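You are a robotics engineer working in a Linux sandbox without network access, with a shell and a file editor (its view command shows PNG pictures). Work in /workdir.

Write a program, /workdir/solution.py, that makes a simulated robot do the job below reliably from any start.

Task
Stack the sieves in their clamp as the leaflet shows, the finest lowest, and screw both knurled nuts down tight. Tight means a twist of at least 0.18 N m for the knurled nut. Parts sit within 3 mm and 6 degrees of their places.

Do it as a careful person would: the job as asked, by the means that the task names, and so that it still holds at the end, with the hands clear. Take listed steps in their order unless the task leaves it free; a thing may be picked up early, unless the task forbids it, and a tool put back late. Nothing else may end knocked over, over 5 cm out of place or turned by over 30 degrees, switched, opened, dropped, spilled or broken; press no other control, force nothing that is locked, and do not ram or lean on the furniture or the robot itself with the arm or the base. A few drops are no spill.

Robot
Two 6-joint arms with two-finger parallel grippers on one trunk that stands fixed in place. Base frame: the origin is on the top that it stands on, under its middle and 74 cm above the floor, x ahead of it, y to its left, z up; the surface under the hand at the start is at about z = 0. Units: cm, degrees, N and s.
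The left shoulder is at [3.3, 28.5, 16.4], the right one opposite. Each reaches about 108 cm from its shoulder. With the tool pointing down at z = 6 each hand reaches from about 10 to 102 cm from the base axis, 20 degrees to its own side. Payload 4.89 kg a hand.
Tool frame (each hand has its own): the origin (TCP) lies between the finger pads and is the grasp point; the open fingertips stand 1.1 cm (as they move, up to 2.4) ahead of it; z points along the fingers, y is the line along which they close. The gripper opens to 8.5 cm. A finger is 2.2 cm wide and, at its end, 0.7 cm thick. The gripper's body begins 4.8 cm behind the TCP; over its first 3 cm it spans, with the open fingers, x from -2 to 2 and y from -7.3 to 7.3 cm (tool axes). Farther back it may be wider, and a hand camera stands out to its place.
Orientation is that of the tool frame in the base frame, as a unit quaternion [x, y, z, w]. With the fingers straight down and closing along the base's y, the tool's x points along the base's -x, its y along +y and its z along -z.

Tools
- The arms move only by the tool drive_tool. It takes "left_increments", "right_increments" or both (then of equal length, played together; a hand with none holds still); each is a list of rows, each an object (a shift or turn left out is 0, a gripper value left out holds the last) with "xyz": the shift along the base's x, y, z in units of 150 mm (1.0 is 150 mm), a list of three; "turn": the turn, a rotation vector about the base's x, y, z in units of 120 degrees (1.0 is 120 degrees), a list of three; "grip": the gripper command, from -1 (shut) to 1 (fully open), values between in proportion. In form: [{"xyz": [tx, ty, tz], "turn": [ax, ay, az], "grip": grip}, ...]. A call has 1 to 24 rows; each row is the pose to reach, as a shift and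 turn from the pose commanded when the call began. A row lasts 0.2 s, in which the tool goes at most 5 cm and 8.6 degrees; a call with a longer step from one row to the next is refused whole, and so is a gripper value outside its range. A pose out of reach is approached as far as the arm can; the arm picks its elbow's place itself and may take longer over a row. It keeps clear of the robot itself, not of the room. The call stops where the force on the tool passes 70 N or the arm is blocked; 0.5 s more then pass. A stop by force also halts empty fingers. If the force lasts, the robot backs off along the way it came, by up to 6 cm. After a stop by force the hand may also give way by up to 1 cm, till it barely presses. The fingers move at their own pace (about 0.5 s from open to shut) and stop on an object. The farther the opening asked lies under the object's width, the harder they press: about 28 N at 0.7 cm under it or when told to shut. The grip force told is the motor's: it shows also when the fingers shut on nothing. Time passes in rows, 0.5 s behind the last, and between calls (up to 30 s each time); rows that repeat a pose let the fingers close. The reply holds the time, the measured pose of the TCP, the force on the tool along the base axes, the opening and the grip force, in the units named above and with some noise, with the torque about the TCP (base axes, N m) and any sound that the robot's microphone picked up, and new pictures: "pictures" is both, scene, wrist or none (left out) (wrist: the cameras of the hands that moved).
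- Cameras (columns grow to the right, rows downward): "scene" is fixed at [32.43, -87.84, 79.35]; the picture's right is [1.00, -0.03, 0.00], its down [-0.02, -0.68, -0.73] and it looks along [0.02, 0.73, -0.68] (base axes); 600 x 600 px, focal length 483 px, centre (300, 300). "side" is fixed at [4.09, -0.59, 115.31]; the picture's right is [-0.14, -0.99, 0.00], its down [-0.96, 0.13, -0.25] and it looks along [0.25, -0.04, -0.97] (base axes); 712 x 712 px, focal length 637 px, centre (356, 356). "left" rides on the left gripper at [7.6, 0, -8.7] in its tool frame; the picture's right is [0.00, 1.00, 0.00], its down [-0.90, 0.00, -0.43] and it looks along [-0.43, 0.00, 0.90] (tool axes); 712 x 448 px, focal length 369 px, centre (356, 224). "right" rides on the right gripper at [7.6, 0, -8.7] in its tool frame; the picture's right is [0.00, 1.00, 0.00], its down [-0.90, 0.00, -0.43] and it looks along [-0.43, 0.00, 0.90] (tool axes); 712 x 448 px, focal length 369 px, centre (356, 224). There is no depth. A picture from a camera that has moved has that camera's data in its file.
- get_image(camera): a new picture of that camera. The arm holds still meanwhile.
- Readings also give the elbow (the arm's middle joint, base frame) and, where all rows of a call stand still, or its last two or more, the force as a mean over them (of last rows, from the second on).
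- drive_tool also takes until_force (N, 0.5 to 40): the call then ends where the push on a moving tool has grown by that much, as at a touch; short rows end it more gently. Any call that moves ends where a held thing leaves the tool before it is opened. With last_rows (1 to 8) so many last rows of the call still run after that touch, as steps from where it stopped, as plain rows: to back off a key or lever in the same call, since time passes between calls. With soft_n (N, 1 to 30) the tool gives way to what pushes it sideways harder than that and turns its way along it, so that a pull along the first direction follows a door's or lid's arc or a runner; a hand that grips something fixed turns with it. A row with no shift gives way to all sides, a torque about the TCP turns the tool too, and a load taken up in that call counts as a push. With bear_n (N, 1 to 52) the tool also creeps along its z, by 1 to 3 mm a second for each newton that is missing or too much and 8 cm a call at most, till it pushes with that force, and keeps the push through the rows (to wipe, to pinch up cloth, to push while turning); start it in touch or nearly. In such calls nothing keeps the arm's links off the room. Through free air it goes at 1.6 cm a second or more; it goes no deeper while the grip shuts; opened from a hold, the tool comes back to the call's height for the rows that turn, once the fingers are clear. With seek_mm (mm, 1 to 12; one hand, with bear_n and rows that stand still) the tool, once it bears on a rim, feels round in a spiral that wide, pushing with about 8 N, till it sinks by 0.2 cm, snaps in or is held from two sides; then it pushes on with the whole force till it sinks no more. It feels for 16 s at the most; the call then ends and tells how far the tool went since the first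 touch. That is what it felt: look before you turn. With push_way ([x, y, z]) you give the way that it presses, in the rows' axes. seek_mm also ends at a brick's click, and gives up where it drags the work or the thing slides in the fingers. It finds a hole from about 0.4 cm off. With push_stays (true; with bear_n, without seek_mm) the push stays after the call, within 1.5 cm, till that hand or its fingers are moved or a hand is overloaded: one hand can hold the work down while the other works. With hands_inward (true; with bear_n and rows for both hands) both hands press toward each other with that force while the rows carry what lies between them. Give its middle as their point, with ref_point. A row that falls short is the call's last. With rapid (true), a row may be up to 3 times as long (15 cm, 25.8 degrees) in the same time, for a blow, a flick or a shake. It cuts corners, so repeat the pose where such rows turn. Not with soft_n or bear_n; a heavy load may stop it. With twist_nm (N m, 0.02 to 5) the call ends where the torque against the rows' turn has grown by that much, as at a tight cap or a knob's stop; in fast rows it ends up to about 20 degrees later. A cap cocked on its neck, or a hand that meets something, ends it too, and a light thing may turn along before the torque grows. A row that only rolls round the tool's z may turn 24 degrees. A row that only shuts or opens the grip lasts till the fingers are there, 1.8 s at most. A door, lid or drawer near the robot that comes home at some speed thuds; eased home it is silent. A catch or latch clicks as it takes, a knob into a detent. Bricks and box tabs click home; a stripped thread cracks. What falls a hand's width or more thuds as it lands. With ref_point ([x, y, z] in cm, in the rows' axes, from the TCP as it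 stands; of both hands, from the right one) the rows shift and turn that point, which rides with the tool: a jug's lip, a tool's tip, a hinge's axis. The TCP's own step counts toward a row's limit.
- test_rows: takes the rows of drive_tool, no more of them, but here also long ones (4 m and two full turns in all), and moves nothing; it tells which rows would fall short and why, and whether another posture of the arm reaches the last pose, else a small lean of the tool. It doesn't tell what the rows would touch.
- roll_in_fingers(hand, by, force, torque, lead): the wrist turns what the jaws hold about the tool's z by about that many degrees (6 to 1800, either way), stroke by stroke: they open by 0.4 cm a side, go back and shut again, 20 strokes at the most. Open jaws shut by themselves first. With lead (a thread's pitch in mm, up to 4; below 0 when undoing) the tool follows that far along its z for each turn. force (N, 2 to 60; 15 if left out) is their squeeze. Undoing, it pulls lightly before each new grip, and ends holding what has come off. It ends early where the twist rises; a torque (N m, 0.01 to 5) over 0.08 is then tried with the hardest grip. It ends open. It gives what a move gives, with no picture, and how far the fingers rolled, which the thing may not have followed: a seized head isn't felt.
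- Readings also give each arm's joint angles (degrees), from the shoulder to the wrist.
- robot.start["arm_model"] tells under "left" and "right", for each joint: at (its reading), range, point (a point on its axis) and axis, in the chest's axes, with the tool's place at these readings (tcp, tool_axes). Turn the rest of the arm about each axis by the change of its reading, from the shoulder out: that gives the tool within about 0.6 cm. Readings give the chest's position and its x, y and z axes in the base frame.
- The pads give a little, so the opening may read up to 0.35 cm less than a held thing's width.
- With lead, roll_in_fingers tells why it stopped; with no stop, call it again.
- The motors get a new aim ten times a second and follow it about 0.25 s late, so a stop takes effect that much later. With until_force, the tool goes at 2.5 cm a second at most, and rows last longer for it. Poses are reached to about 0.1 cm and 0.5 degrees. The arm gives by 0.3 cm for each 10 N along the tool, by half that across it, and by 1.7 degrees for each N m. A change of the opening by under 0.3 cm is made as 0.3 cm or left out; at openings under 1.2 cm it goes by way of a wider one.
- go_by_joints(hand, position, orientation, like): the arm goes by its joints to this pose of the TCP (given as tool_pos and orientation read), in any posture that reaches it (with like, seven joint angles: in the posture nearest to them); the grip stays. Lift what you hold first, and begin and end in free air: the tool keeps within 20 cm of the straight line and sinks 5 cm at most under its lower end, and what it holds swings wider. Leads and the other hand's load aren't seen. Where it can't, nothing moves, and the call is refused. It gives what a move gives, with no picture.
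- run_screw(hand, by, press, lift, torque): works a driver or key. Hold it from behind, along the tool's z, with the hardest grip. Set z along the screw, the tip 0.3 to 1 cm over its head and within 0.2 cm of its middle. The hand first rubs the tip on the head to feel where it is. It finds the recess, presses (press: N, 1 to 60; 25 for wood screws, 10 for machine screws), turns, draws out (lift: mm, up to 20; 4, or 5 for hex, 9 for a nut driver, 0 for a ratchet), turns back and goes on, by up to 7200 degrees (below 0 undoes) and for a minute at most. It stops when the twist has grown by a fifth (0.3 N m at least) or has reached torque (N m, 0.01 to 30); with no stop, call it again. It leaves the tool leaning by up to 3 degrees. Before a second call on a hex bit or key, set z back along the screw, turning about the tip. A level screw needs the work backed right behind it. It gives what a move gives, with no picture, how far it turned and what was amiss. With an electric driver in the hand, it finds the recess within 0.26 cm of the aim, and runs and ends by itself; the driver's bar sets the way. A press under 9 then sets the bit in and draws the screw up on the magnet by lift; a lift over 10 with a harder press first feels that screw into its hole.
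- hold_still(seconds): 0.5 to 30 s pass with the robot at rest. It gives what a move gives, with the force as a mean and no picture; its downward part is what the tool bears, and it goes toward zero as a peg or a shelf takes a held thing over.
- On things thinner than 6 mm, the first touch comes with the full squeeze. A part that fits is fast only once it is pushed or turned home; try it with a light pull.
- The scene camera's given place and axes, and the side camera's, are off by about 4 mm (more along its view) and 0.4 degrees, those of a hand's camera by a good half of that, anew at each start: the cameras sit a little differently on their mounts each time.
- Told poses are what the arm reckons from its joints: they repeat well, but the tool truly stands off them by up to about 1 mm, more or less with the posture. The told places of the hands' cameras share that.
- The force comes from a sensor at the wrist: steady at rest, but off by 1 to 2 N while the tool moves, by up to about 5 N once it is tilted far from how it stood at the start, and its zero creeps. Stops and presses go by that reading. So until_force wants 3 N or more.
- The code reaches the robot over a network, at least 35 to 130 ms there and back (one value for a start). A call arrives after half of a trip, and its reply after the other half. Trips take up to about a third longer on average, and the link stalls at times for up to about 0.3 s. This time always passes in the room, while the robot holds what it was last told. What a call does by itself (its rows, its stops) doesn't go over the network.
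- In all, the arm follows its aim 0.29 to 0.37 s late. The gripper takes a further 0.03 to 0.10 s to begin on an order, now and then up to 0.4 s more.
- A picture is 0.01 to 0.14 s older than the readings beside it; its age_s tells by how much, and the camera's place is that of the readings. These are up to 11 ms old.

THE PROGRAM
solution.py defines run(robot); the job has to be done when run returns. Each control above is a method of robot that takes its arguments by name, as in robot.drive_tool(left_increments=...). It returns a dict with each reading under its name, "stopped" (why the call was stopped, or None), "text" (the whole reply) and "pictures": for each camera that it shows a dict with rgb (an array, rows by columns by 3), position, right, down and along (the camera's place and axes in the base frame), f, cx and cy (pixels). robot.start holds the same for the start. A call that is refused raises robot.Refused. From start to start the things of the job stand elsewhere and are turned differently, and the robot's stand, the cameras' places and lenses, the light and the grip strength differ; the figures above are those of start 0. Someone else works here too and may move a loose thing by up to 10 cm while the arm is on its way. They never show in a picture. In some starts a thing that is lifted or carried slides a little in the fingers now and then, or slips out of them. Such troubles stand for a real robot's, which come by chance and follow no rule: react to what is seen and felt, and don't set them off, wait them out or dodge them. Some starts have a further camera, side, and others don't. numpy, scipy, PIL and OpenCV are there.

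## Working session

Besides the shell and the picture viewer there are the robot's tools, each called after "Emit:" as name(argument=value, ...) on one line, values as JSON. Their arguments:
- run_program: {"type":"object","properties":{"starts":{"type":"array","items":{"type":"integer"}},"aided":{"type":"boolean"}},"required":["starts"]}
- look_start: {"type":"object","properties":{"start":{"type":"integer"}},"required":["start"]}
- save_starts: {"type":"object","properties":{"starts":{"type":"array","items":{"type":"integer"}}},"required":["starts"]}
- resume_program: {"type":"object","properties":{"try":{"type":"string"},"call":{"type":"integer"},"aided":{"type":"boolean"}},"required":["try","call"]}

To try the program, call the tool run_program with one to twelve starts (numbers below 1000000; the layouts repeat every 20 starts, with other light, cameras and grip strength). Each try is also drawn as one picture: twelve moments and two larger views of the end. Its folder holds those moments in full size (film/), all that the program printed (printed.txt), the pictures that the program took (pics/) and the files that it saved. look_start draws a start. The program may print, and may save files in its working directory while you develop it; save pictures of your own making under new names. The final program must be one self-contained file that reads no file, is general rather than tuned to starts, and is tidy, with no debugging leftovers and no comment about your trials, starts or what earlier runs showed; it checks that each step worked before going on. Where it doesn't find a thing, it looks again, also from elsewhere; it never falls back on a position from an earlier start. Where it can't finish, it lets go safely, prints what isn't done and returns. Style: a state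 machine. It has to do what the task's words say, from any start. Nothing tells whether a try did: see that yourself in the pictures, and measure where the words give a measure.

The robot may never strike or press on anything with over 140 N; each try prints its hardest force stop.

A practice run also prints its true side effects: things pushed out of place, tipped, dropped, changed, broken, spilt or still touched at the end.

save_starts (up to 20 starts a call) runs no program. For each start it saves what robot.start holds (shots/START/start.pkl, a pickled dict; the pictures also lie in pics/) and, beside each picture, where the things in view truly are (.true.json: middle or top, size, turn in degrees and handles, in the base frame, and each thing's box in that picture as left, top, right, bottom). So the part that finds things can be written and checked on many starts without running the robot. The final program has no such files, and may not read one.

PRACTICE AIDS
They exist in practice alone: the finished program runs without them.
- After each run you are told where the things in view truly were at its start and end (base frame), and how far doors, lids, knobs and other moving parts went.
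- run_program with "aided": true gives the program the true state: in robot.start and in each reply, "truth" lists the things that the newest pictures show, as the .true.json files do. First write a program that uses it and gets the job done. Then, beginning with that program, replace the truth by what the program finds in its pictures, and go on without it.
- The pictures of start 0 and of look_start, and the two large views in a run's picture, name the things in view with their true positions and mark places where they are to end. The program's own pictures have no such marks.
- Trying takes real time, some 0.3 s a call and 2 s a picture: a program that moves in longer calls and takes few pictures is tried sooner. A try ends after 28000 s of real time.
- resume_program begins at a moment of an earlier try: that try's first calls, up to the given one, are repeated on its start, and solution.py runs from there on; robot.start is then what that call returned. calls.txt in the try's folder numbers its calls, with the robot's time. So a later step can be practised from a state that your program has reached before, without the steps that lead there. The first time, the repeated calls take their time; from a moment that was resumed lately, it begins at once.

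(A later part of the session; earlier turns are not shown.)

Emit:
run_program(starts=[1010,1011,1012,1013,1014,1015,1016,1017,1018,1019,1002,1008])

```text
start 1010: the program ran to its end; ended at 980 s after 360 calls; force stops 0; side effects: none; picture: runs/040_start1010/film.png
truly, at the start (base frame, cm): sieve clamp middle [28.6, -19.5, 11.9], turned -71.0 degrees; collecting pan middle [27.4, -3.9, 1.3], turned -86.0 degrees; purple sieve middle [33.9, -49.1, 1.3], turned -109.0 degrees; blue sieve middle [29.2, 18.6, 1.3], turned -98.0 degrees; teal sieve middle [14.9, -54.3, 1.3], turned -102.0 degrees; green sieve middle [15.8, 5.3, 1.3], turned -81.0 degrees; yellow sieve middle [21.0, -34.5, 1.3], turned -90.0 degrees; orange sieve middle [34.3, 6.5, 1.3], turned -86.0 degrees; red sieve middle [18.7, -44.4, 1.3], turned -68.0 degrees; sieve lid middle [20.8, 15.0, 1.2], turned -112.0 degrees; clamp bar middle [44.0, 1.4, 0.7], turned -93.0 degrees; thick washer middle [40.9, -14.6, 0.5], turned -72.0 degrees; thick washer middle [36.6, -35.0, 0.5], turned -101.0 degrees; knurled nut middle [41.3, -34.3, 0.8], turned 176.0 degrees; knurled nut middle [43.6, -47.9, 0.8], turned 161.0 degrees; leaflet middle [61.5, -17.6, 13.3], turned -93.0 degrees
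truly, at the end (base frame, cm): sieve clamp middle [28.5, -19.5, 11.9], turned -72.0 degrees; collecting pan middle [28.6, -19.5, 3.2], turned -88.0 degrees; purple sieve middle [28.6, -19.5, 5.2], turned -73.0 degrees; blue sieve middle [28.7, -19.5, 7.2], turned -71.0 degrees; teal sieve middle [28.7, -19.5, 9.2], turned -73.0 degrees; green sieve middle [28.7, -19.5, 11.2], turned -72.0 degrees; yellow sieve middle [28.7, -19.5, 13.2], turned -72.0 degrees; orange sieve middle [28.7, -19.5, 15.2], turned -70.0 degrees; red sieve middle [28.7, -19.5, 17.2], turned -72.0 degrees; sieve lid middle [28.7, -19.4, 19.1], turned -156.0 degrees; clamp bar middle [28.6, -19.6, 21.1], turned -71.0 degrees; thick washer middle [26.4, -12.9, 22.3], turned -113.0 degrees; thick washer middle [30.8, -26.2, 22.3], turned -128.0 degrees; knurled nut middle [26.3, -12.9, 23.6], turned 160.0 degrees; knurled nut middle [30.8, -26.2, 23.6], turned 142.0 degrees
setback: the right arm was stopped in row 3 (right hand): the held thing left the tool; the commanded pose is now the measured one
done: the sieves are stacked and both nuts are tight

start 1011: the program ran to its end; ended at 1040 s after 394 calls; force stops 0; side effects: none; picture: runs/040_start1011/film.png
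truly, at the start (base frame, cm): sieve clamp middle [25.9, 1.1, 11.9], turned -107.0 degrees; collecting pan middle [21.9, 17.7, 1.3], turned -89.0 degrees; purple sieve middle [39.9, -24.8, 1.3], turned -130.0 degrees; blue sieve middle [32.4, 35.5, 1.3], turned -106.0 degrees; teal sieve middle [14.7, -27.0, 1.3], turned -80.0 degrees; green sieve middle [12.4, 16.5, 1.3], turned -108.0 degrees; yellow sieve middle [23.8, -15.8, 1.3], turned -63.0 degrees; orange sieve middle [34.2, 24.8, 1.3], turned -76.0 degrees; red sieve middle [23.7, -28.6, 1.3], turned -55.0 degrees; sieve lid middle [11.2, 25.7, 1.2], turned -59.0 degrees; clamp bar middle [45.3, 21.7, 0.7], turned -82.0 degrees; thick washer middle [38.5, 4.9, 0.5], turned -69.0 degrees; thick washer middle [43.7, -11.5, 0.5], turned -71.0 degrees; knurled nut middle [38.6, -13.9, 0.8], turned 159.0 degrees; knurled nut middle [47.2, -22.8, 0.8], turned 163.0 degrees; leaflet middle [61.2, 10.5, 13.3], turned -89.0 degrees
truly, at the end (base frame, cm): sieve clamp middle [25.9, 1.0, 11.9], turned -107.0 degrees; collecting pan middle [25.9, 1.1, 3.2], turned -131.0 degrees; purple sieve middle [25.9, 1.1, 5.2], turned -106.0 degrees; blue sieve middle [25.9, 1.1, 7.2], turned -108.0 degrees; teal sieve middle [26.0, 1.1, 9.2], turned -108.0 degrees; green sieve middle [26.0, 1.1, 11.2], turned -108.0 degrees; yellow sieve middle [26.0, 1.0, 13.2], turned -106.0 degrees; orange sieve middle [26.0, 1.1, 15.2], turned -107.0 degrees; red sieve middle [26.0, 1.1, 17.2], turned -106.0 degrees; sieve lid middle [26.0, 1.1, 19.1], turned -35.0 degrees; clamp bar middle [26.0, 1.0, 21.1], turned -107.0 degrees; thick washer middle [28.0, 7.7, 22.3], turned -75.0 degrees; thick washer middle [23.9, -5.7, 22.3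], turned -29.0 degrees; knurled nut middle [28.0, 7.7, 23.6], turned 128.0 degrees; knurled nut middle [23.9, -5.7, 23.6], turned -176.0 degrees
done: the sieves are stacked and both nuts are tight

start 1012: the program ran to its end; ended at 924 s after 363 calls; force stops 0; side effects: none; picture: runs/040_start1012/film.png
truly, at the start (base frame, cm): sieve clamp middle [26.0, 0.1, 11.9], turned -89.0 degrees; collecting pan middle [15.5, 16.2, 1.3], turned -110.0 degrees; purple sieve middle [34.7, -25.2, 1.3], turned -142.0 degrees; blue sieve middle [35.5, 35.0, 1.3], turned -83.0 degrees; teal sieve middle [29.0, -35.4, 1.3], turned -100.0 degrees; green sieve middle [24.6, 24.7, 1.3], turned -95.0 degrees; yellow sieve middle [13.9, -15.6, 1.3], turned -65.0 degrees; orange sieve middle [34.6, 24.8, 1.3], turned -102.0 degrees; red sieve middle [21.5, -24.9, 1.3], turned -82.0 degrees; sieve lid middle [18.1, 34.4, 1.2], turned -100.0 degrees; clamp bar middle [42.1, 19.2, 0.7], turned -85.0 degrees; thick washer middle [28.4, 13.2, 0.5], turned -85.0 degrees; thick washer middle [30.0, -15.1, 0.5], turned -108.0 degrees; knurled nut middle [37.6, -17.3, 0.8], turned 172.0 degrees; knurled nut middle [43.0, -17.4, 0.8], turned 151.0 degrees; leaflet middle [61.7, -6.0, 13.3], turned -79.0 degrees
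truly, at the end (base frame, cm): sieve clamp middle [26.0, 0.0, 11.9], turned -89.0 degrees; collecting pan middle [26.0, 0.0, 3.2], turned -154.0 degrees; purple sieve middle [26.1, 0.0, 5.2], turned -88.0 degrees; blue sieve middle [26.1, 0.0, 7.2], turned -90.0 degrees; teal sieve middle [26.1, 0.0, 9.2], turned -90.0 degrees; green sieve middle [26.2, 0.0, 11.2], turned -89.0 degrees; yellow sieve middle [26.2, 0.0, 13.2], turned -89.0 degrees; orange sieve middle [26.2, 0.0, 15.2], turned -90.0 degrees; red sieve middle [26.1, 0.0, 17.2], turned -88.0 degrees; sieve lid middle [26.2, 0.0, 19.1], turned -109.0 degrees; clamp bar middle [26.1, 0.1, 21.1], turned -89.0 degrees; thick washer middle [26.0, 7.0, 22.3], turned -135.0 degrees; thick washer middle [26.2, -7.0, 22.3], turned -68.0 degrees; knurled nut middle [26.0, 7.0, 23.6], turned 140.0 degrees; knurled nut middle [26.1, -7.0, 23.6], turned 169.0 degrees
done: the sieves are stacked and both nuts are tight

start 1013: the program ran to its end; ended at 1080 s after 369 calls; force stops 0; side effects: none; picture: runs/040_start1013/film.png
truly, at the start (base frame, cm): sieve clamp middle [23.9, -10.5, 11.9], turned -93.0 degrees; collecting pan middle [17.5, 6.4, 1.3], turned -71.0 degrees; purple sieve middle [47.1, -26.9, 1.3], turned -128.0 degrees; blue sieve middle [28.6, 28.5, 1.3], turned -105.0 degrees; teal sieve middle [31.6, -48.3, 1.3], turned -74.0 degrees; green sieve middle [24.1, 19.4, 1.3], turned -92.0 degrees; yellow sieve middle [26.5, -25.9, 1.3], turned -61.0 degrees; orange sieve middle [34.6, 18.0, 1.3], turned -62.0 degrees; red sieve middle [32.7, -39.3, 1.3], turned -69.0 degrees; sieve lid middle [13.5, 21.3, 1.2], turned -68.0 degrees; clamp bar middle [39.3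, -1.1, 0.7], turned -87.0 degrees; thick washer middle [46.1, -7.3, 0.5], turned -81.0 degrees; thick washer middle [40.6, -19.4, 0.5], turned -100.0 degrees; knurled nut middle [35.9, -20.4, 0.8], turned 153.0 degrees; knurled nut middle [45.8, -34.8, 0.8], turned -174.0 degrees; leaflet middle [63.9, -8.9, 13.3], turned -93.0 degrees
truly, at the end (base frame, cm): sieve clamp middle [23.8, -10.5, 11.9], turned -92.0 degrees; collecting pan middle [23.8, -10.6, 3.2], turned -108.0 degrees; purple sieve middle [23.8, -10.5, 5.2], turned -92.0 degrees; blue sieve middle [23.8, -10.5, 7.2], turned -93.0 degrees; green sieve middle [23.8, -10.5, 11.2], turned -93.0 degrees; yellow sieve middle [23.8, -10.4, 13.2], turned -93.0 degrees; orange sieve middle [23.8, -10.4, 15.2], turned -93.0 degrees; red sieve middle [23.8, -10.4, 17.2], turned -91.0 degrees; sieve lid middle [23.8, -10.5, 19.1], turned -90.0 degrees; clamp bar middle [23.9, -10.5, 21.1], turned -93.0 degrees; thick washer middle [24.2, -3.5, 22.3], turned -63.0 degrees; thick washer middle [23.6, -17.5, 22.3], turned -108.0 degrees; knurled nut middle [24.1, -3.5, 23.6], turned 108.0 degrees; knurled nut middle [23.5, -17.5, 23.6], turned 161.0 degrees
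done: the sieves are stacked and both nuts are tight

start 1014: the program ran to its end; ended at 1224 s after 505 calls; force stops 0; side effects: none; picture: runs/040_start1014/film.png
truly, at the start (base frame, cm): sieve clamp middle [52.7, 14.6, 2.8], turned 131.0 degrees; collecting pan middle [13.5, -6.5, 1.3], turned -55.0 degrees; purple sieve middle [33.5, -47.5, 1.3], turned -134.0 degrees; blue sieve middle [32.8, 18.6, 1.3], turned -122.0 degrees; teal sieve middle [12.8, -54.3, 1.3], turned -103.0 degrees; green sieve middle [23.8, 2.4, 1.3], turned -86.0 degrees; yellow sieve middle [14.0, -26.1, 1.3], turned -107.0 degrees; orange sieve middle [35.3, 6.3, 1.3], turned -50.0 degrees; red sieve middle [23.1, -45.1, 1.3], turned -74.0 degrees; sieve lid middle [20.6, 17.7, 1.2], turned -108.0 degrees; clamp bar middle [53.1, 1.3, 0.7], turned -65.0 degrees; thick washer middle [31.3, -3.5, 0.5], turned -81.0 degrees; thick washer middle [42.5, -25.4, 0.5], turned -111.0 degrees; knurled nut middle [39.3, -37.5, 0.8], turned -167.0 degrees; knurled nut middle [48.9, -43.9, 0.8], turned -173.0 degrees; leaflet middle [65.3, -21.0, 13.3], turned -99.0 degrees
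truly, at the end (base frame, cm): sieve clamp middle [39.4, 3.2, 11.9], turned 129.0 degrees; collecting pan middle [39.4, 3.2, 3.2], turned 5.0 degrees; purple sieve middle [39.5, 3.3, 5.2], turned -50.0 degrees; blue sieve middle [39.5, 3.2, 7.2], turned -52.0 degrees; teal sieve middle [39.5, 3.2, 9.2], turned -50.0 degrees; green sieve middle [39.5, 3.2, 11.2], turned -52.0 degrees; yellow sieve middle [39.5, 3.2, 13.2], turned -52.0 degrees; orange sieve middle [39.5, 3.3, 15.2], turned -51.0 degrees; red sieve middle [39.5, 3.3, 17.2], turned -49.0 degrees; sieve lid middle [39.5, 3.3, 19.1], turned -141.0 degrees; clamp bar middle [39.5, 3.2, 21.1], turned -51.0 degrees; thick washer middle [35.1, 8.6, 22.3], turned -72.0 degrees; thick washer middle [43.8, -2.3, 22.3], turned -77.0 degrees; knurled nut middle [35.0, 8.6, 23.6], turned -168.0 degrees; knurled nut middle [43.9, -2.2, 23.6], turned 179.0 degrees
setback: the right arm was stopped in row 3 (right hand): the held thing left the tool; the commanded pose is now the measured one
setback: the right arm was stopped in row 8 (right hand): the held thing left the tool; the commanded pose is now the measured one
setback: the right arm was stopped in row 3 (right hand): the held thing left the tool; the commanded pose is now the measured one
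setback: the right arm was stopped in row 3 (right hand): the held thing left the tool; the commanded pose is now the measured one
setback: the right arm was stopped in row 7 (right hand): the held thing left the tool; the commanded pose is now the measured one
done: the sieves are stacked and both nuts are tight

start 1015: the program ran to its end; ended at 1078 s after 387 calls; force stops 0; side effects: none; picture: runs/040_start1015/film.png
truly, at the start (base frame, cm): sieve clamp middle [28.8, -0.2, 11.9], turned -116.0 degrees; collecting pan middle [15.6, 15.1, 1.3], turned -83.0 degrees; purple sieve middle [34.1, -27.8, 1.3], turned -129.0 degrees; blue sieve middle [40.3, 36.0, 1.3], turned -145.0 degrees; teal sieve middle [27.0, -37.8, 1.3], turned -73.0 degrees; green sieve middle [22.0, 25.6, 1.3], turned -87.0 degrees; yellow sieve middle [14.0, -8.3, 1.3], turned -93.0 degrees; orange sieve middle [30.4, 24.5, 1.3], turned -84.0 degrees; red sieve middle [21.8, -17.1, 1.3], turned -31.0 degrees; sieve lid middle [24.2, 33.9, 1.2], turned -123.0 degrees; clamp bar middle [42.7, 21.0, 0.7], turned -92.0 degrees; thick washer middle [31.7, 16.0, 0.5], turned -126.0 degrees; thick washer middle [35.0, -18.9, 0.5], turned -77.0 degrees; knurled nut middle [42.0, -10.1, 0.8], turned -161.0 degrees; knurled nut middle [42.1, -20.6, 0.8], turned -154.0 degrees; leaflet middle [59.6, 6.3, 13.3], turned -80.0 degrees
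truly, at the end (base frame, cm): sieve clamp middle [28.7, -0.3, 11.9], turned -116.0 degrees; collecting pan middle [28.8, -0.3, 3.2], turned -116.0 degrees; purple sieve middle [28.8, -0.3, 5.2], turned -115.0 degrees; blue sieve middle [28.8, -0.3, 7.2], turned -114.0 degrees; teal sieve middle [28.8, -0.2, 9.2], turned -117.0 degrees; green sieve middle [28.9, -0.2, 11.2], turned -117.0 degrees; yellow sieve middle [28.9, -0.3, 13.2], turned -115.0 degrees; orange sieve middle [28.9, -0.3, 15.2], turned -115.0 degrees; red sieve middle [28.8, -0.3, 17.2], turned -115.0 degrees; sieve lid middle [28.8, -0.2, 19.1], turned -149.0 degrees; clamp bar middle [28.8, -0.3, 21.1], turned -116.0 degrees; thick washer middle [31.8, 6.0, 22.3], turned -161.0 degrees; thick washer middle [25.7, -6.7, 22.3], turned -37.0 degrees; knurled nut middle [31.8, 6.0, 23.6], turned -160.0 degrees; knurled nut middle [25.7, -6.6, 23.6], turned -135.0 degrees
done: the sieves are stacked and both nuts are tight

start 1016: the program ran to its end; ended at 1043 s after 375 calls; force stops 0; side effects: none; picture: runs/040_start1016/film.png
truly, at the start (base frame, cm): sieve clamp middle [26.3, -10.0, 11.9], turned -76.0 degrees; collecting pan middle [12.4, -0.4, 1.3], turned -71.0 degrees; purple sieve middle [35.5, -35.6, 1.3], turned -129.0 degrees; blue sieve middle [30.3, 23.9, 1.3], turned -87.0 degrees; teal sieve middle [28.2, -45.1, 1.3], turned -94.0 degrees; green sieve middle [22.5, 12.2, 1.3], turned -102.0 degrees; yellow sieve middle [26.2, -26.0, 1.3], turned -87.0 degrees; orange sieve middle [42.5, 15.4, 1.3], turned -67.0 degrees; red sieve middle [13.4, -27.6, 1.3], turned -29.0 degrees; sieve lid middle [16.4, 23.2, 1.2], turned -60.0 degrees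; clamp bar middle [45.8, 1.4, 0.7], turned -104.0 degrees; thick washer middle [34.7, 10.6, 0.5], turned -107.0 degrees; thick washer middle [37.6, -26.7, 0.5], turned -77.0 degrees; knurled nut middle [44.0, -22.3, 0.8], turned -174.0 degrees; knurled nut middle [43.1, -32.3, 0.8], turned 146.0 degrees; leaflet middle [63.6, -3.1, 13.3], turned -95.0 degrees
truly, at the end (base frame, cm): sieve clamp middle [26.3, -10.0, 11.9], turned -76.0 degrees; collecting pan middle [26.2, -10.0, 3.2], turned -61.0 degrees; purple sieve middle [26.2, -10.0, 5.2], turned -75.0 degrees; blue sieve middle [26.3, -10.1, 7.2], turned -77.0 degrees; teal sieve middle [26.2, -10.1, 9.2], turned -75.0 degrees; green sieve middle [26.2, -10.0, 11.2], turned -77.0 degrees; yellow sieve middle [26.3, -10.0, 13.2], turned -76.0 degrees; orange sieve middle [26.3, -10.0, 15.2], turned -76.0 degrees; red sieve middle [26.3, -10.0, 17.2], turned -76.0 degrees; sieve lid middle [26.3, -10.0, 19.1], turned -75.0 degrees; clamp bar middle [26.3, -10.0, 21.1], turned -76.0 degrees; thick washer middle [24.6, -3.2, 22.3], turned -158.0 degrees; thick washer middle [28.0, -16.8, 22.3], turned -97.0 degrees; knurled nut middle [24.5, -3.2, 23.6], turned 171.0 degrees; knurled nut middle [28.0, -16.8, 23.6], turned 152.0 degrees
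done: the sieves are stacked and both nuts are tight

start 1017: the program ran to its end; ended at 851 s after 311 calls; force stops 0; side effects: none; picture: runs/040_start1017/film.png
truly, at the start (base frame, cm): sieve clamp middle [29.0, 0.4, 11.9], turned -110.0 degrees; collecting pan middle [13.9, 4.6, 1.3], turned -95.0 degrees; purple sieve middle [33.3, -24.3, 1.3], turned -120.0 degrees; blue sieve middle [30.6, 36.1, 1.3], turned -97.0 degrees; teal sieve middle [32.2, -35.1, 1.3], turned -104.0 degrees; green sieve middle [15.6, 14.5, 1.3], turned -95.0 degrees; yellow sieve middle [15.2, -4.3, 1.3], turned -80.0 degrees; orange sieve middle [24.1, 19.7, 1.3], turned -89.0 degrees; red sieve middle [23.0, -19.4, 1.3], turned -73.0 degrees; sieve lid middle [20.7, 36.8, 1.2], turned -116.0 degrees; clamp bar middle [41.2, 25.3, 0.7], turned -90.0 degrees; thick washer middle [33.5, 20.8, 0.5], turned -103.0 degrees; thick washer middle [32.9, -14.8, 0.5], turned -124.0 degrees; knurled nut middle [40.9, -10.5, 0.8], turned 157.0 degrees; knurled nut middle [40.7, -25.0, 0.8], turned -173.0 degrees; leaflet middle [61.1, 1.7, 13.3], turned -81.0 degrees
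truly, at the end (base frame, cm): sieve clamp middle [29.0, 0.3, 11.9], turned -110.0 degrees; collecting pan middle [29.0, 0.4, 3.2], turned -125.0 degrees; purple sieve middle [29.0, 0.4, 5.2], turned -109.0 degrees; blue sieve middle [29.0, 0.4, 7.2], turned -110.0 degrees; teal sieve middle [29.0, 0.5, 9.2], turned -108.0 degrees; green sieve middle [29.0, 0.5, 11.2], turned -110.0 degrees; yellow sieve middle [29.0, 0.4, 13.2], turned -108.0 degrees; orange sieve middle [29.0, 0.5, 15.2], turned -110.0 degrees; red sieve middle [29.0, 0.4, 17.2], turned -109.0 degrees; sieve lid middle [29.1, 0.4, 19.1], turned -151.0 degrees; clamp bar middle [29.1, 0.3, 21.1], turned -110.0 degrees; thick washer middle [31.4, 6.9, 22.3], turned -82.0 degrees; thick washer middle [26.6, -6.3, 22.3], turned -83.0 degrees; knurled nut middle [31.4, 6.9, 23.6], turned 121.0 degrees; knurled nut middle [26.6, -6.3, 23.6], turned 172.0 degrees
done: the sieves are stacked and both nuts are tight

start 1018: the program ran to its end; ended at 1058 s after 411 calls; force stops 0; side effects: none; picture: runs/040_start1018/film.png
truly, at the start (base frame, cm): sieve clamp middle [28.8, -10.0, 11.9], turned -84.0 degrees; collecting pan middle [15.1, -2.4, 1.3], turned -83.0 degrees; purple sieve middle [35.4, -32.9, 1.3], turned -125.0 degrees; blue sieve middle [44.9, 19.9, 1.3], turned -97.0 degrees; teal sieve middle [25.2, -47.9, 1.3], turned -73.0 degrees; green sieve middle [20.6, 9.5, 1.3], turned -92.0 degrees; yellow sieve middle [13.0, -24.5, 1.3], turned -110.0 degrees; orange sieve middle [30.1, 19.0, 1.3], turned -94.0 degrees; red sieve middle [25.1, -29.4, 1.3], turned -94.0 degrees; sieve lid middle [14.1, 19.3, 1.2], turned -100.0 degrees; clamp bar middle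 [41.3, 3.6, 0.7], turned -100.0 degrees; thick washer middle [35.0, 3.1, 0.5], turned -84.0 degrees; thick washer middle [38.4, -20.2, 0.5], turned -80.0 degrees; knurled nut middle [39.8, -25.8, 0.8], turned 177.0 degrees; knurled nut middle [43.7, -33.5, 0.8], turned 161.0 degrees; leaflet middle [60.9, -22.3, 13.3], turned -102.0 degrees
truly, at the end (base frame, cm): sieve clamp middle [28.7, -10.0, 11.9], turned -84.0 degrees; collecting pan middle [28.6, -10.0, 3.2], turned -82.0 degrees; purple sieve middle [28.7, -10.0, 5.2], turned -83.0 degrees; blue sieve middle [28.7, -10.1, 7.2], turned -85.0 degrees; teal sieve middle [28.7, -10.0, 9.2], turned -85.0 degrees; green sieve middle [28.7, -10.1, 11.2], turned -84.0 degrees; yellow sieve middle [28.7, -10.1, 13.2], turned -84.0 degrees; orange sieve middle [28.7, -10.1, 15.2], turned -84.0 degrees; red sieve middle [28.7, -10.1, 17.2], turned -84.0 degrees; sieve lid middle [28.7, -10.1, 19.1], turned -125.0 degrees; clamp bar middle [28.7, -10.0, 21.1], turned -84.0 degrees; thick washer middle [28.0, -3.1, 22.3], turned -49.0 degrees; thick washer middle [29.4, -17.0, 22.3], turned -6.0 degrees; knurled nut middle [27.9, -3.1, 23.6], turned 153.0 degrees; knurled nut middle [29.4, -17.0, 23.6], turned 140.0 degrees
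done: the sieves are stacked and both nuts are tight

start 1019: the program ran to its end; ended at 1007 s after 372 calls; force stops 0; side effects: none; picture: runs/040_start1019/film.png
truly, at the start (base frame, cm): sieve clamp middle [23.6, -0.3, 11.9], turned -71.0 degrees; collecting pan middle [25.8, 16.4, 1.3], turned -88.0 degrees; purple sieve middle [33.7, -25.4, 1.3], turned -92.0 degrees; blue sieve middle [40.7, 35.0, 1.3], turned -106.0 degrees; teal sieve middle [26.3, -36.6, 1.3], turned -69.0 degrees; green sieve middle [15.1, 19.9, 1.3], turned -83.0 degrees; yellow sieve middle [22.6, -16.3, 1.3], turned -83.0 degrees; orange sieve middle [24.4, 27.6, 1.3], turned -34.0 degrees; red sieve middle [11.2, -24.1, 1.3], turned -58.0 degrees; sieve lid middle [15.4, 32.2, 1.2], turned -72.0 degrees; clamp bar middle [44.8, 11.7, 0.7], turned -75.0 degrees; thick washer middle [36.5, 12.8, 0.5], turned -121.0 degrees; thick washer middle [30.0, -14.7, 0.5], turned -57.0 degrees; knurled nut middle [42.8, -6.2, 0.8], turned -173.0 degrees; knurled nut middle [44.5, -13.2, 0.8], turned -163.0 degrees; leaflet middle [65.5, -9.7, 13.3], turned -90.0 degrees
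truly, at the end (base frame, cm): sieve clamp middle [23.6, -0.3, 11.9], turned -71.0 degrees; collecting pan middle [23.6, -0.3, 3.2], turned -114.0 degrees; purple sieve middle [23.6, -0.2, 5.2], turned -71.0 degrees; blue sieve middle [23.6, -0.2, 7.2], turned -72.0 degrees; teal sieve middle [23.6, -0.2, 9.2], turned -72.0 degrees; green sieve middle [23.6, -0.2, 11.2], turned -72.0 degrees; yellow sieve middle [23.6, -0.2, 13.2], turned -71.0 degrees; orange sieve middle [23.6, -0.2, 15.2], turned -72.0 degrees; red sieve middle [23.6, -0.2, 17.2], turned -72.0 degrees; sieve lid middle [23.6, -0.3, 19.1], turned -58.0 degrees; clamp bar middle [23.6, -0.3, 21.1], turned -71.0 degrees; thick washer middle [21.4, 6.3, 22.3], turned -166.0 degrees; thick washer middle [25.9, -7.0, 22.3], turned -13.0 degrees; knurled nut middle [21.3, 6.3, 23.6], turned -151.0 degrees; knurled nut middle [25.8, -6.9, 23.6], turned -148.0 degrees
done: the sieves are stacked and both nuts are tight

start 1002: the program ran to its end; ended at 1027 s after 403 calls; force stops 0; side effects: none; picture: runs/040_start1002/film.png
truly, at the start (base frame, cm): sieve clamp middle [24.6, -9.7, 11.9], turned -115.0 degrees; collecting pan middle [18.1, 6.9, 1.3], turned -89.0 degrees; purple sieve middle [44.3, -26.2, 1.3], turned -140.0 degrees; blue sieve middle [42.4, 17.6, 1.3], turned -99.0 degrees; teal sieve middle [37.8, -41.1, 1.3], turned -88.0 degrees; green sieve middle [19.4, 15.8, 1.3], turned -72.0 degrees; yellow sieve middle [18.3, -26.0, 1.3], turned -94.0 degrees; orange sieve middle [30.9, 14.8, 1.3], turned -99.0 degrees; red sieve middle [25.5, -35.8, 1.3], turned -64.0 degrees; sieve lid middle [20.1, 27.9, 1.2], turned -87.0 degrees; clamp bar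 middle [43.3, -3.3, 0.7], turned -125.0 degrees; thick washer middle [28.3, 5.3, 0.5], turned -82.0 degrees; thick washer middle [28.8, -27.4, 0.5], turned -101.0 degrees; knurled nut middle [42.7, -18.7, 0.8], turned 141.0 degrees; knurled nut middle [46.1, -36.8, 0.8], turned -168.0 degrees; leaflet middle [62.8, -16.3, 13.3], turned -87.0 degrees
truly, at the end (base frame, cm): sieve clamp middle [24.6, -9.7, 11.9], turned -115.0 degrees; collecting pan middle [24.6, -9.7, 3.2], turned -117.0 degrees; purple sieve middle [24.6, -9.8, 5.2], turned -114.0 degrees; blue sieve middle [24.6, -9.8, 7.2], turned -114.0 degrees; teal sieve middle [24.6, -9.8, 9.2], turned -115.0 degrees; green sieve middle [24.6, -9.8, 11.2], turned -116.0 degrees; yellow sieve middle [24.6, -9.8, 13.2], turned -115.0 degrees; orange sieve middle [24.6, -9.8, 15.2], turned -114.0 degrees; red sieve middle [24.6, -9.7, 17.2], turned -115.0 degrees; sieve lid middle [24.6, -9.7, 19.1], turned -96.0 degrees; clamp bar middle [24.7, -9.8, 21.1], turned -115.0 degrees; thick washer middle [27.6, -3.4, 22.3], turned -106.0 degrees; thick washer middle [21.7, -16.1, 22.3], turned -69.0 degrees; knurled nut middle [27.5, -3.4, 23.6], turned 112.0 degrees; knurled nut middle [21.6, -16.1, 23.6], turned 177.0 degrees
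setback: the left arm was stopped in row 5 (left hand): the held thing left the tool; the commanded pose is now the measured one
done: the sieves are stacked and both nuts are tight

start 1008: the program ran to its end; ended at 1026 s after 375 calls; force stops 0; side effects: none; picture: runs/040_start1008/film.png
truly, at the start (base frame, cm): sieve clamp middle [31.0, -20.5, 11.9], turned -96.0 degrees; collecting pan middle [12.8, -8.9, 1.3], turned -61.0 degrees; purple sieve middle [34.2, -44.4, 1.3], turned -103.0 degrees; blue sieve middle [33.0, 17.2, 1.3], turned -107.0 degrees; teal sieve middle [19.5, -54.9, 1.3], turned -123.0 degrees; green sieve middle [22.5, 5.8, 1.3], turned -108.0 degrees; yellow sieve middle [11.8, -30.6, 1.3], turned -99.0 degrees; orange sieve middle [32.7, 5.4, 1.3], turned -51.0 degrees; red sieve middle [19.3, -42.4, 1.3], turned -92.0 degrees; sieve lid middle [12.0, 10.1, 1.2], turned -107.0 degrees; clamp bar middle [42.9, 4.6, 0.7], turned -97.0 degrees; thick washer middle [45.5, -8.6, 0.5], turned -111.0 degrees; thick washer middle [21.4, -34.6, 0.5], turned -75.0 degrees; knurled nut middle [48.2, -36.0, 0.8], turned -161.0 degrees; knurled nut middle [43.5, -47.9, 0.8], turned -151.0 degrees; leaflet middle [61.9, -10.4, 13.3], turned -97.0 degrees
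truly, at the end (base frame, cm): sieve clamp middle [31.0, -20.5, 11.9], turned -96.0 degrees; collecting pan middle [31.0, -20.5, 3.2], turned -49.0 degrees; purple sieve middle [31.1, -20.5, 5.2], turned -96.0 degrees; blue sieve middle [31.1, -20.5, 7.2], turned -96.0 degrees; teal sieve middle [31.1, -20.5, 9.2], turned -97.0 degrees; green sieve middle [31.1, -20.5, 11.2], turned -97.0 degrees; yellow sieve middle [31.1, -20.5, 13.2], turned -95.0 degrees; orange sieve middle [31.1, -20.5, 15.2], turned -98.0 degrees; red sieve middle [31.2, -20.5, 17.2], turned -95.0 degrees; sieve lid middle [31.2, -20.4, 19.1], turned -104.0 degrees; clamp bar middle [31.0, -20.5, 21.1], turned -96.0 degrees; thick washer middle [31.8, -13.6, 22.3], turned -162.0 degrees; thick washer middle [30.3, -27.5, 22.3], turned -157.0 degrees; knurled nut middle [31.7, -13.6, 23.6], turned -173.0 degrees; knurled nut middle [30.2, -27.5, 23.6], turned -170.0 degrees
done: the sieves are stacked and both nuts are tight
```

```bash
cd /workdir && cmp solution.py solution_v5c.py && wc solution.py && ls runs | tail -15 && ls runs/040_start1013 && cat runs/040_start1013/printed.txt | tail -40
```

```text
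  2224  14008 112585 solution.py
037_start307
038_start307
039_start307
040_start1002
040_start1008
040_start1010
040_start1011
040_start1012
040_start1013
040_start1014
040_start1015
040_start1016
040_start1017
040_start1018
040_start1019
calls.txt
film
film.png
pics
printed.txt
solution.py
done: the sieves are stacked and both nuts are tight
```

View /workdir/runs/040_start1013/film.png

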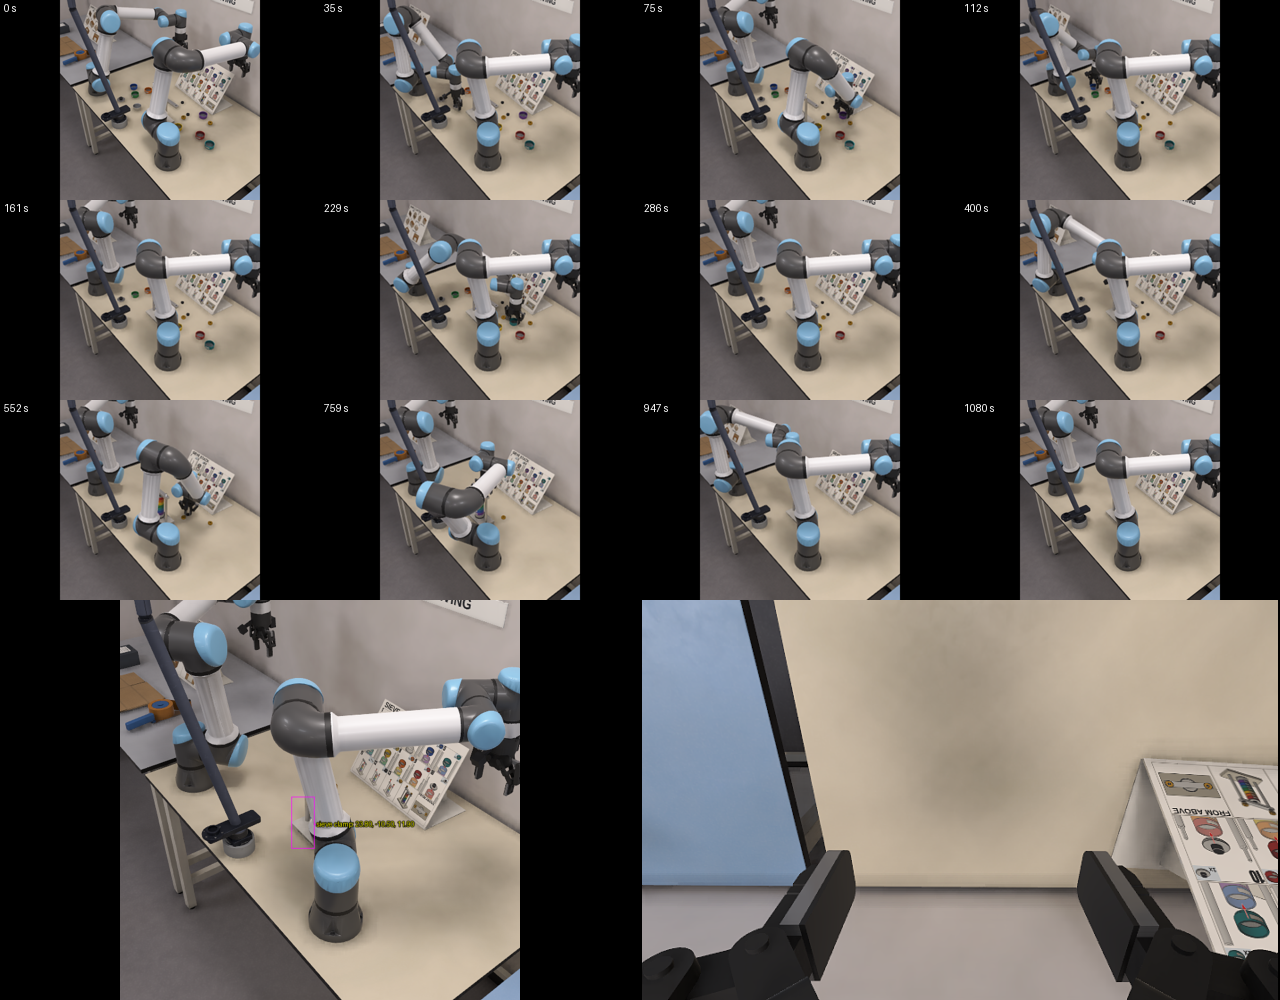

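```bash
cd /workdir && ls runs/040_start1013/pics | grep png | tail -20; ls runs/040_start1013/film; tail -12 runs/040_start1013/calls.txt | cut -c1-200
```

```text
370_right.png
372_right.png
375_right.png
377_right.png
380_right.png
383_right.png
386_right.png
389_right.png
391_right.png
392_right.png
398_left.png
401_left.png
403_left.png
406_left.png
408_left.png
411_left.png
414_left.png
417_left.png
420_left.png
421_left.png
00_0s.png
01_35s.png
02_75s.png
03_112s.png
04_161s.png
05_229s.png
06_286s.png
07_400s.png
08_552s.png
09_759s.png
10_947s.png
11_1080s.png
358 884.1 s drive_tool
359 885.5 s drive_tool
360 947.5 s roll_in_fingers
361 948.6 s drive_tool
362 1011.0 s roll_in_fingers
363 1012.2 s drive_tool
364 1072.2 s roll_in_fingers
365 1073.5 s drive_tool
366 1074.9 s drive_tool
367 1076.2 s drive_tool
368 1076.5 s test_rows
369 1080.2 s drive_tool
```

```bash
cd /workdir && python - <<'E'
import glob,cv2,numpy as np
fs=sorted(glob.glob('runs/040_start1013/pics/*.png'))
print(len(fs))
sel=fs[-64::4]
ims=[]
for f in sel:
    im=cv2.imread(f); im=cv2.resize(im,(445,280)); cv2.putText(im,f.split('/')[-1],(5,18),0,0.6,(0,0,255),2); ims.append(im)
while len(ims)%4: ims.append(np.zeros_like(ims[0]))
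cv2.imwrite('/tmp/m1013.png',np.vstack([np.hstack(ims[i:i+4]) for i in range(0,len(ims),4)]))
E
```

```text
145
```

View /tmp/m1013.png

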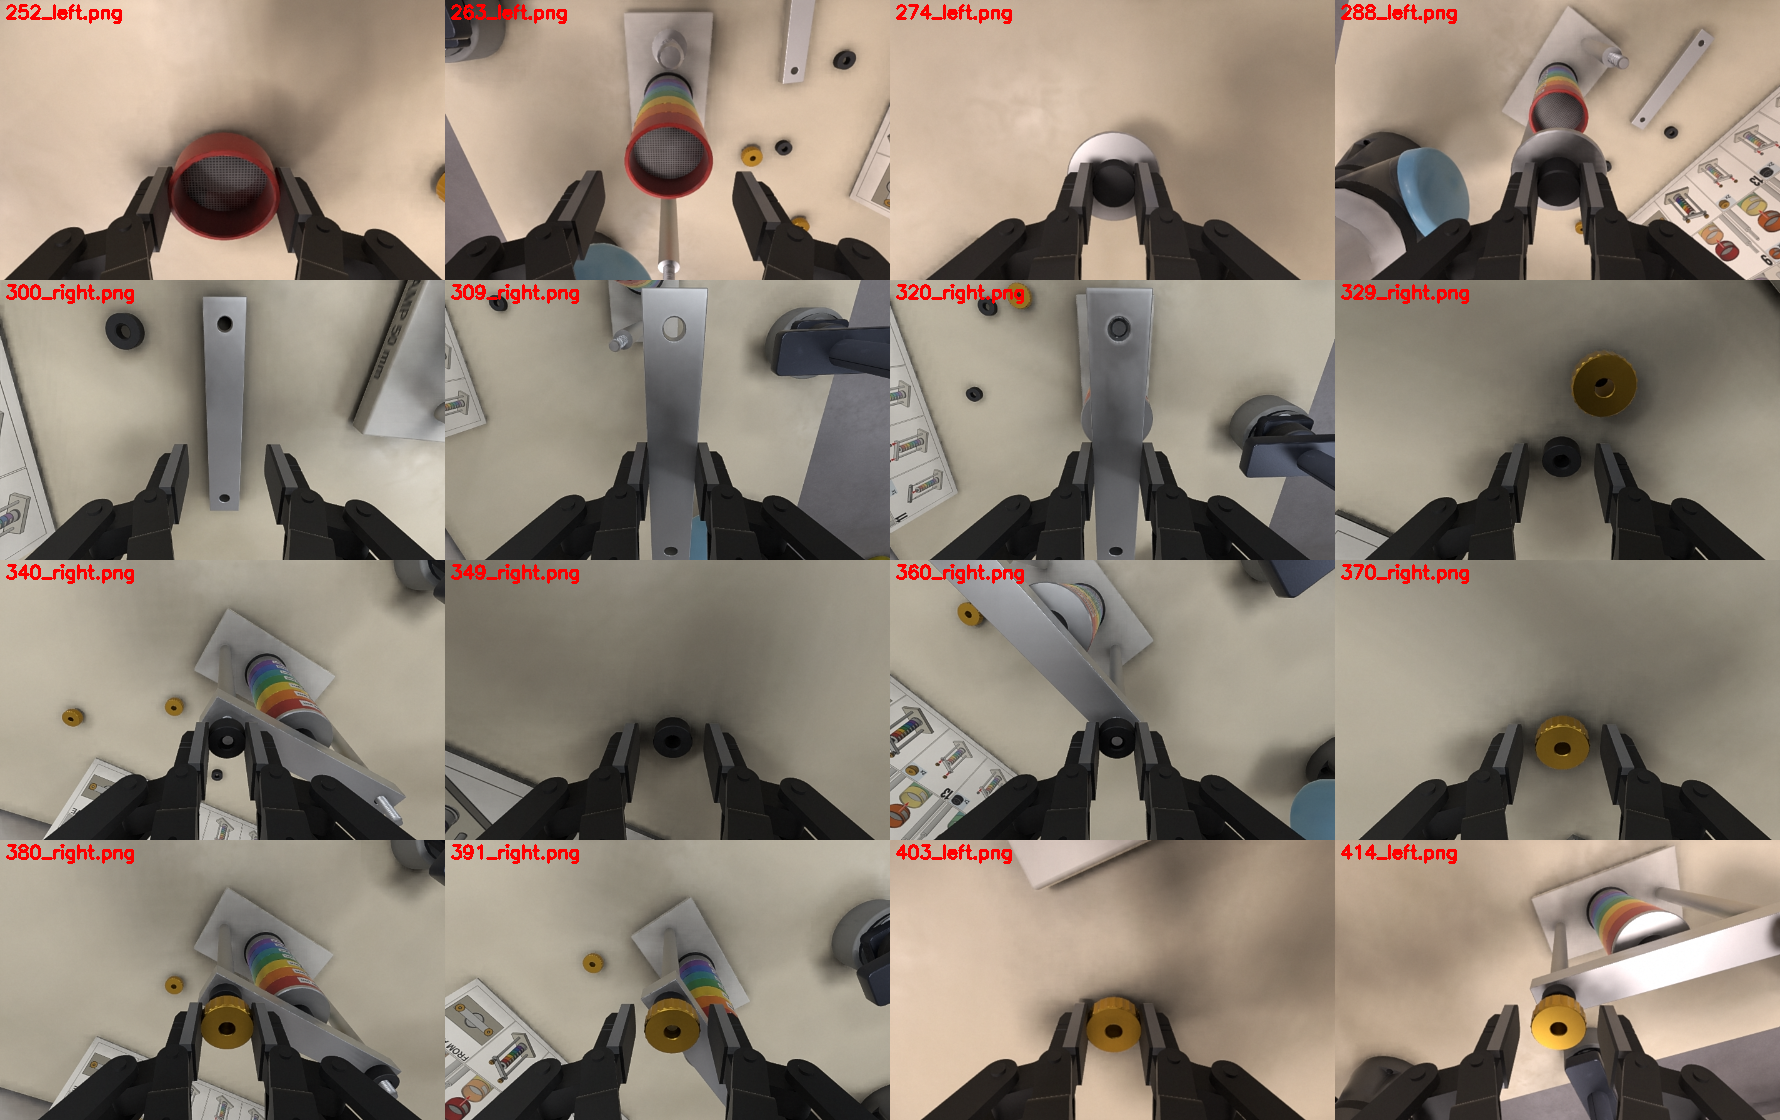

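```bash
cd /workdir && python - <<'E'
import cv2,numpy as np
a=cv2.imread('runs/040_start1013/pics/380_right.png')[120:310,360:560]
cv2.imwrite('/tmp/z1013.png',cv2.resize(a,None,fx=4,fy=4,interpolation=cv2.INTER_CUBIC))
E
grep -nE "open\(|pickle|json|imread|imwrite|truth|\.save|np\.load|import os|import sys|TODO|debug|start [0-9]|trial|earlier run" solution.py; echo ---; grep -nE "^import|^from" solution.py; echo ---; grep -n "print(" solution.py; echo ---; cmp solution.py runs/040_start1013/solution.py && echo same; for d in runs/040_*; do echo "$d: $(tr '\n' '|' < $d/printed.txt | cut -c1-400)"; done
```

```text
---
7:import itertools
8:from contextlib import suppress
9:from dataclasses import dataclass, field, replace
10:from functools import cached_property, partial
12:import cv2
13:import numpy as np
14:from scipy.spatial.transform import Rotation
---
1746:                print(f"setback: {why}")
1750:                print(f"stopped: {why}; not done: {', '.join(self.scene.to_do()) or 'parking the arms'}")
2213:        print("done: the sieves are stacked and both nuts are tight")
---
same
runs/040_start1002: setback: the left arm was stopped in row 5 (left hand): the held thing left the tool; the commanded pose is now the measured one|done: the sieves are stacked and both nuts are tight|
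runs/040_start1008: done: the sieves are stacked and both nuts are tight|
runs/040_start1010: setback: the right arm was stopped in row 3 (right hand): the held thing left the tool; the commanded pose is now the measured one|done: the sieves are stacked and both nuts are tight|
runs/040_start1011: done: the sieves are stacked and both nuts are tight|
runs/040_start1012: done: the sieves are stacked and both nuts are tight|
runs/040_start1013: done: the sieves are stacked and both nuts are tight|
runs/040_start1014: setback: the right arm was stopped in row 3 (right hand): the held thing left the tool; the commanded pose is now the measured one|setback: the right arm was stopped in row 8 (right hand): the held thing left the tool; the commanded pose is now the measured one|setback: the right arm was stopped in row 3 (right hand): the held thing left the tool; the commanded pose is now the measured one|setback
runs/040_start1015: done: the sieves are stacked and both nuts are tight|
runs/040_start1016: done: the sieves are stacked and both nuts are tight|
runs/040_start1017: done: the sieves are stacked and both nuts are tight|
runs/040_start1018: done: the sieves are stacked and both nuts are tight|
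runs/040_start1019: done: the sieves are stacked and both nuts are tight|
```

View /tmp/z1013.png

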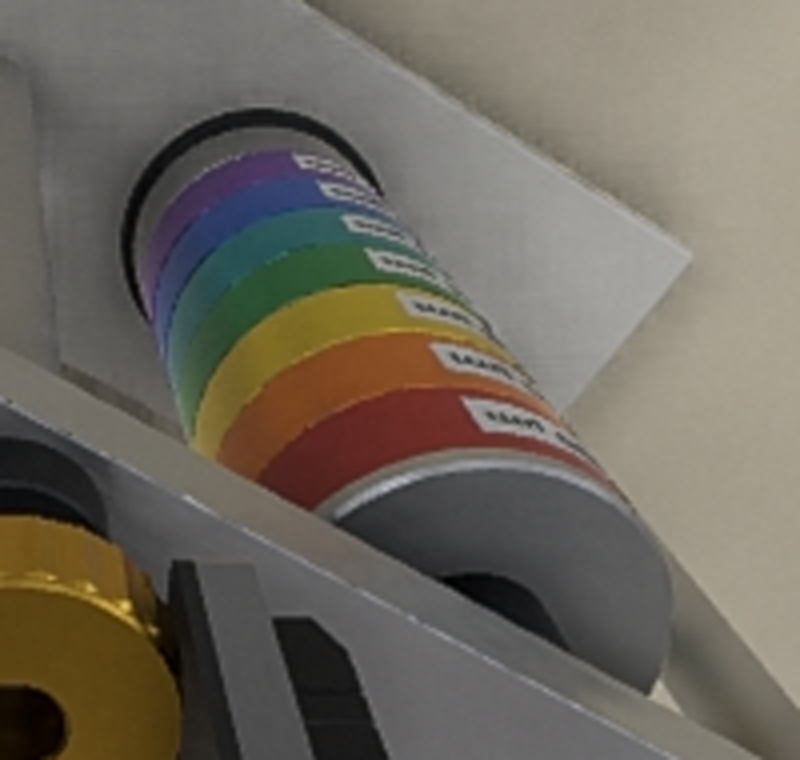

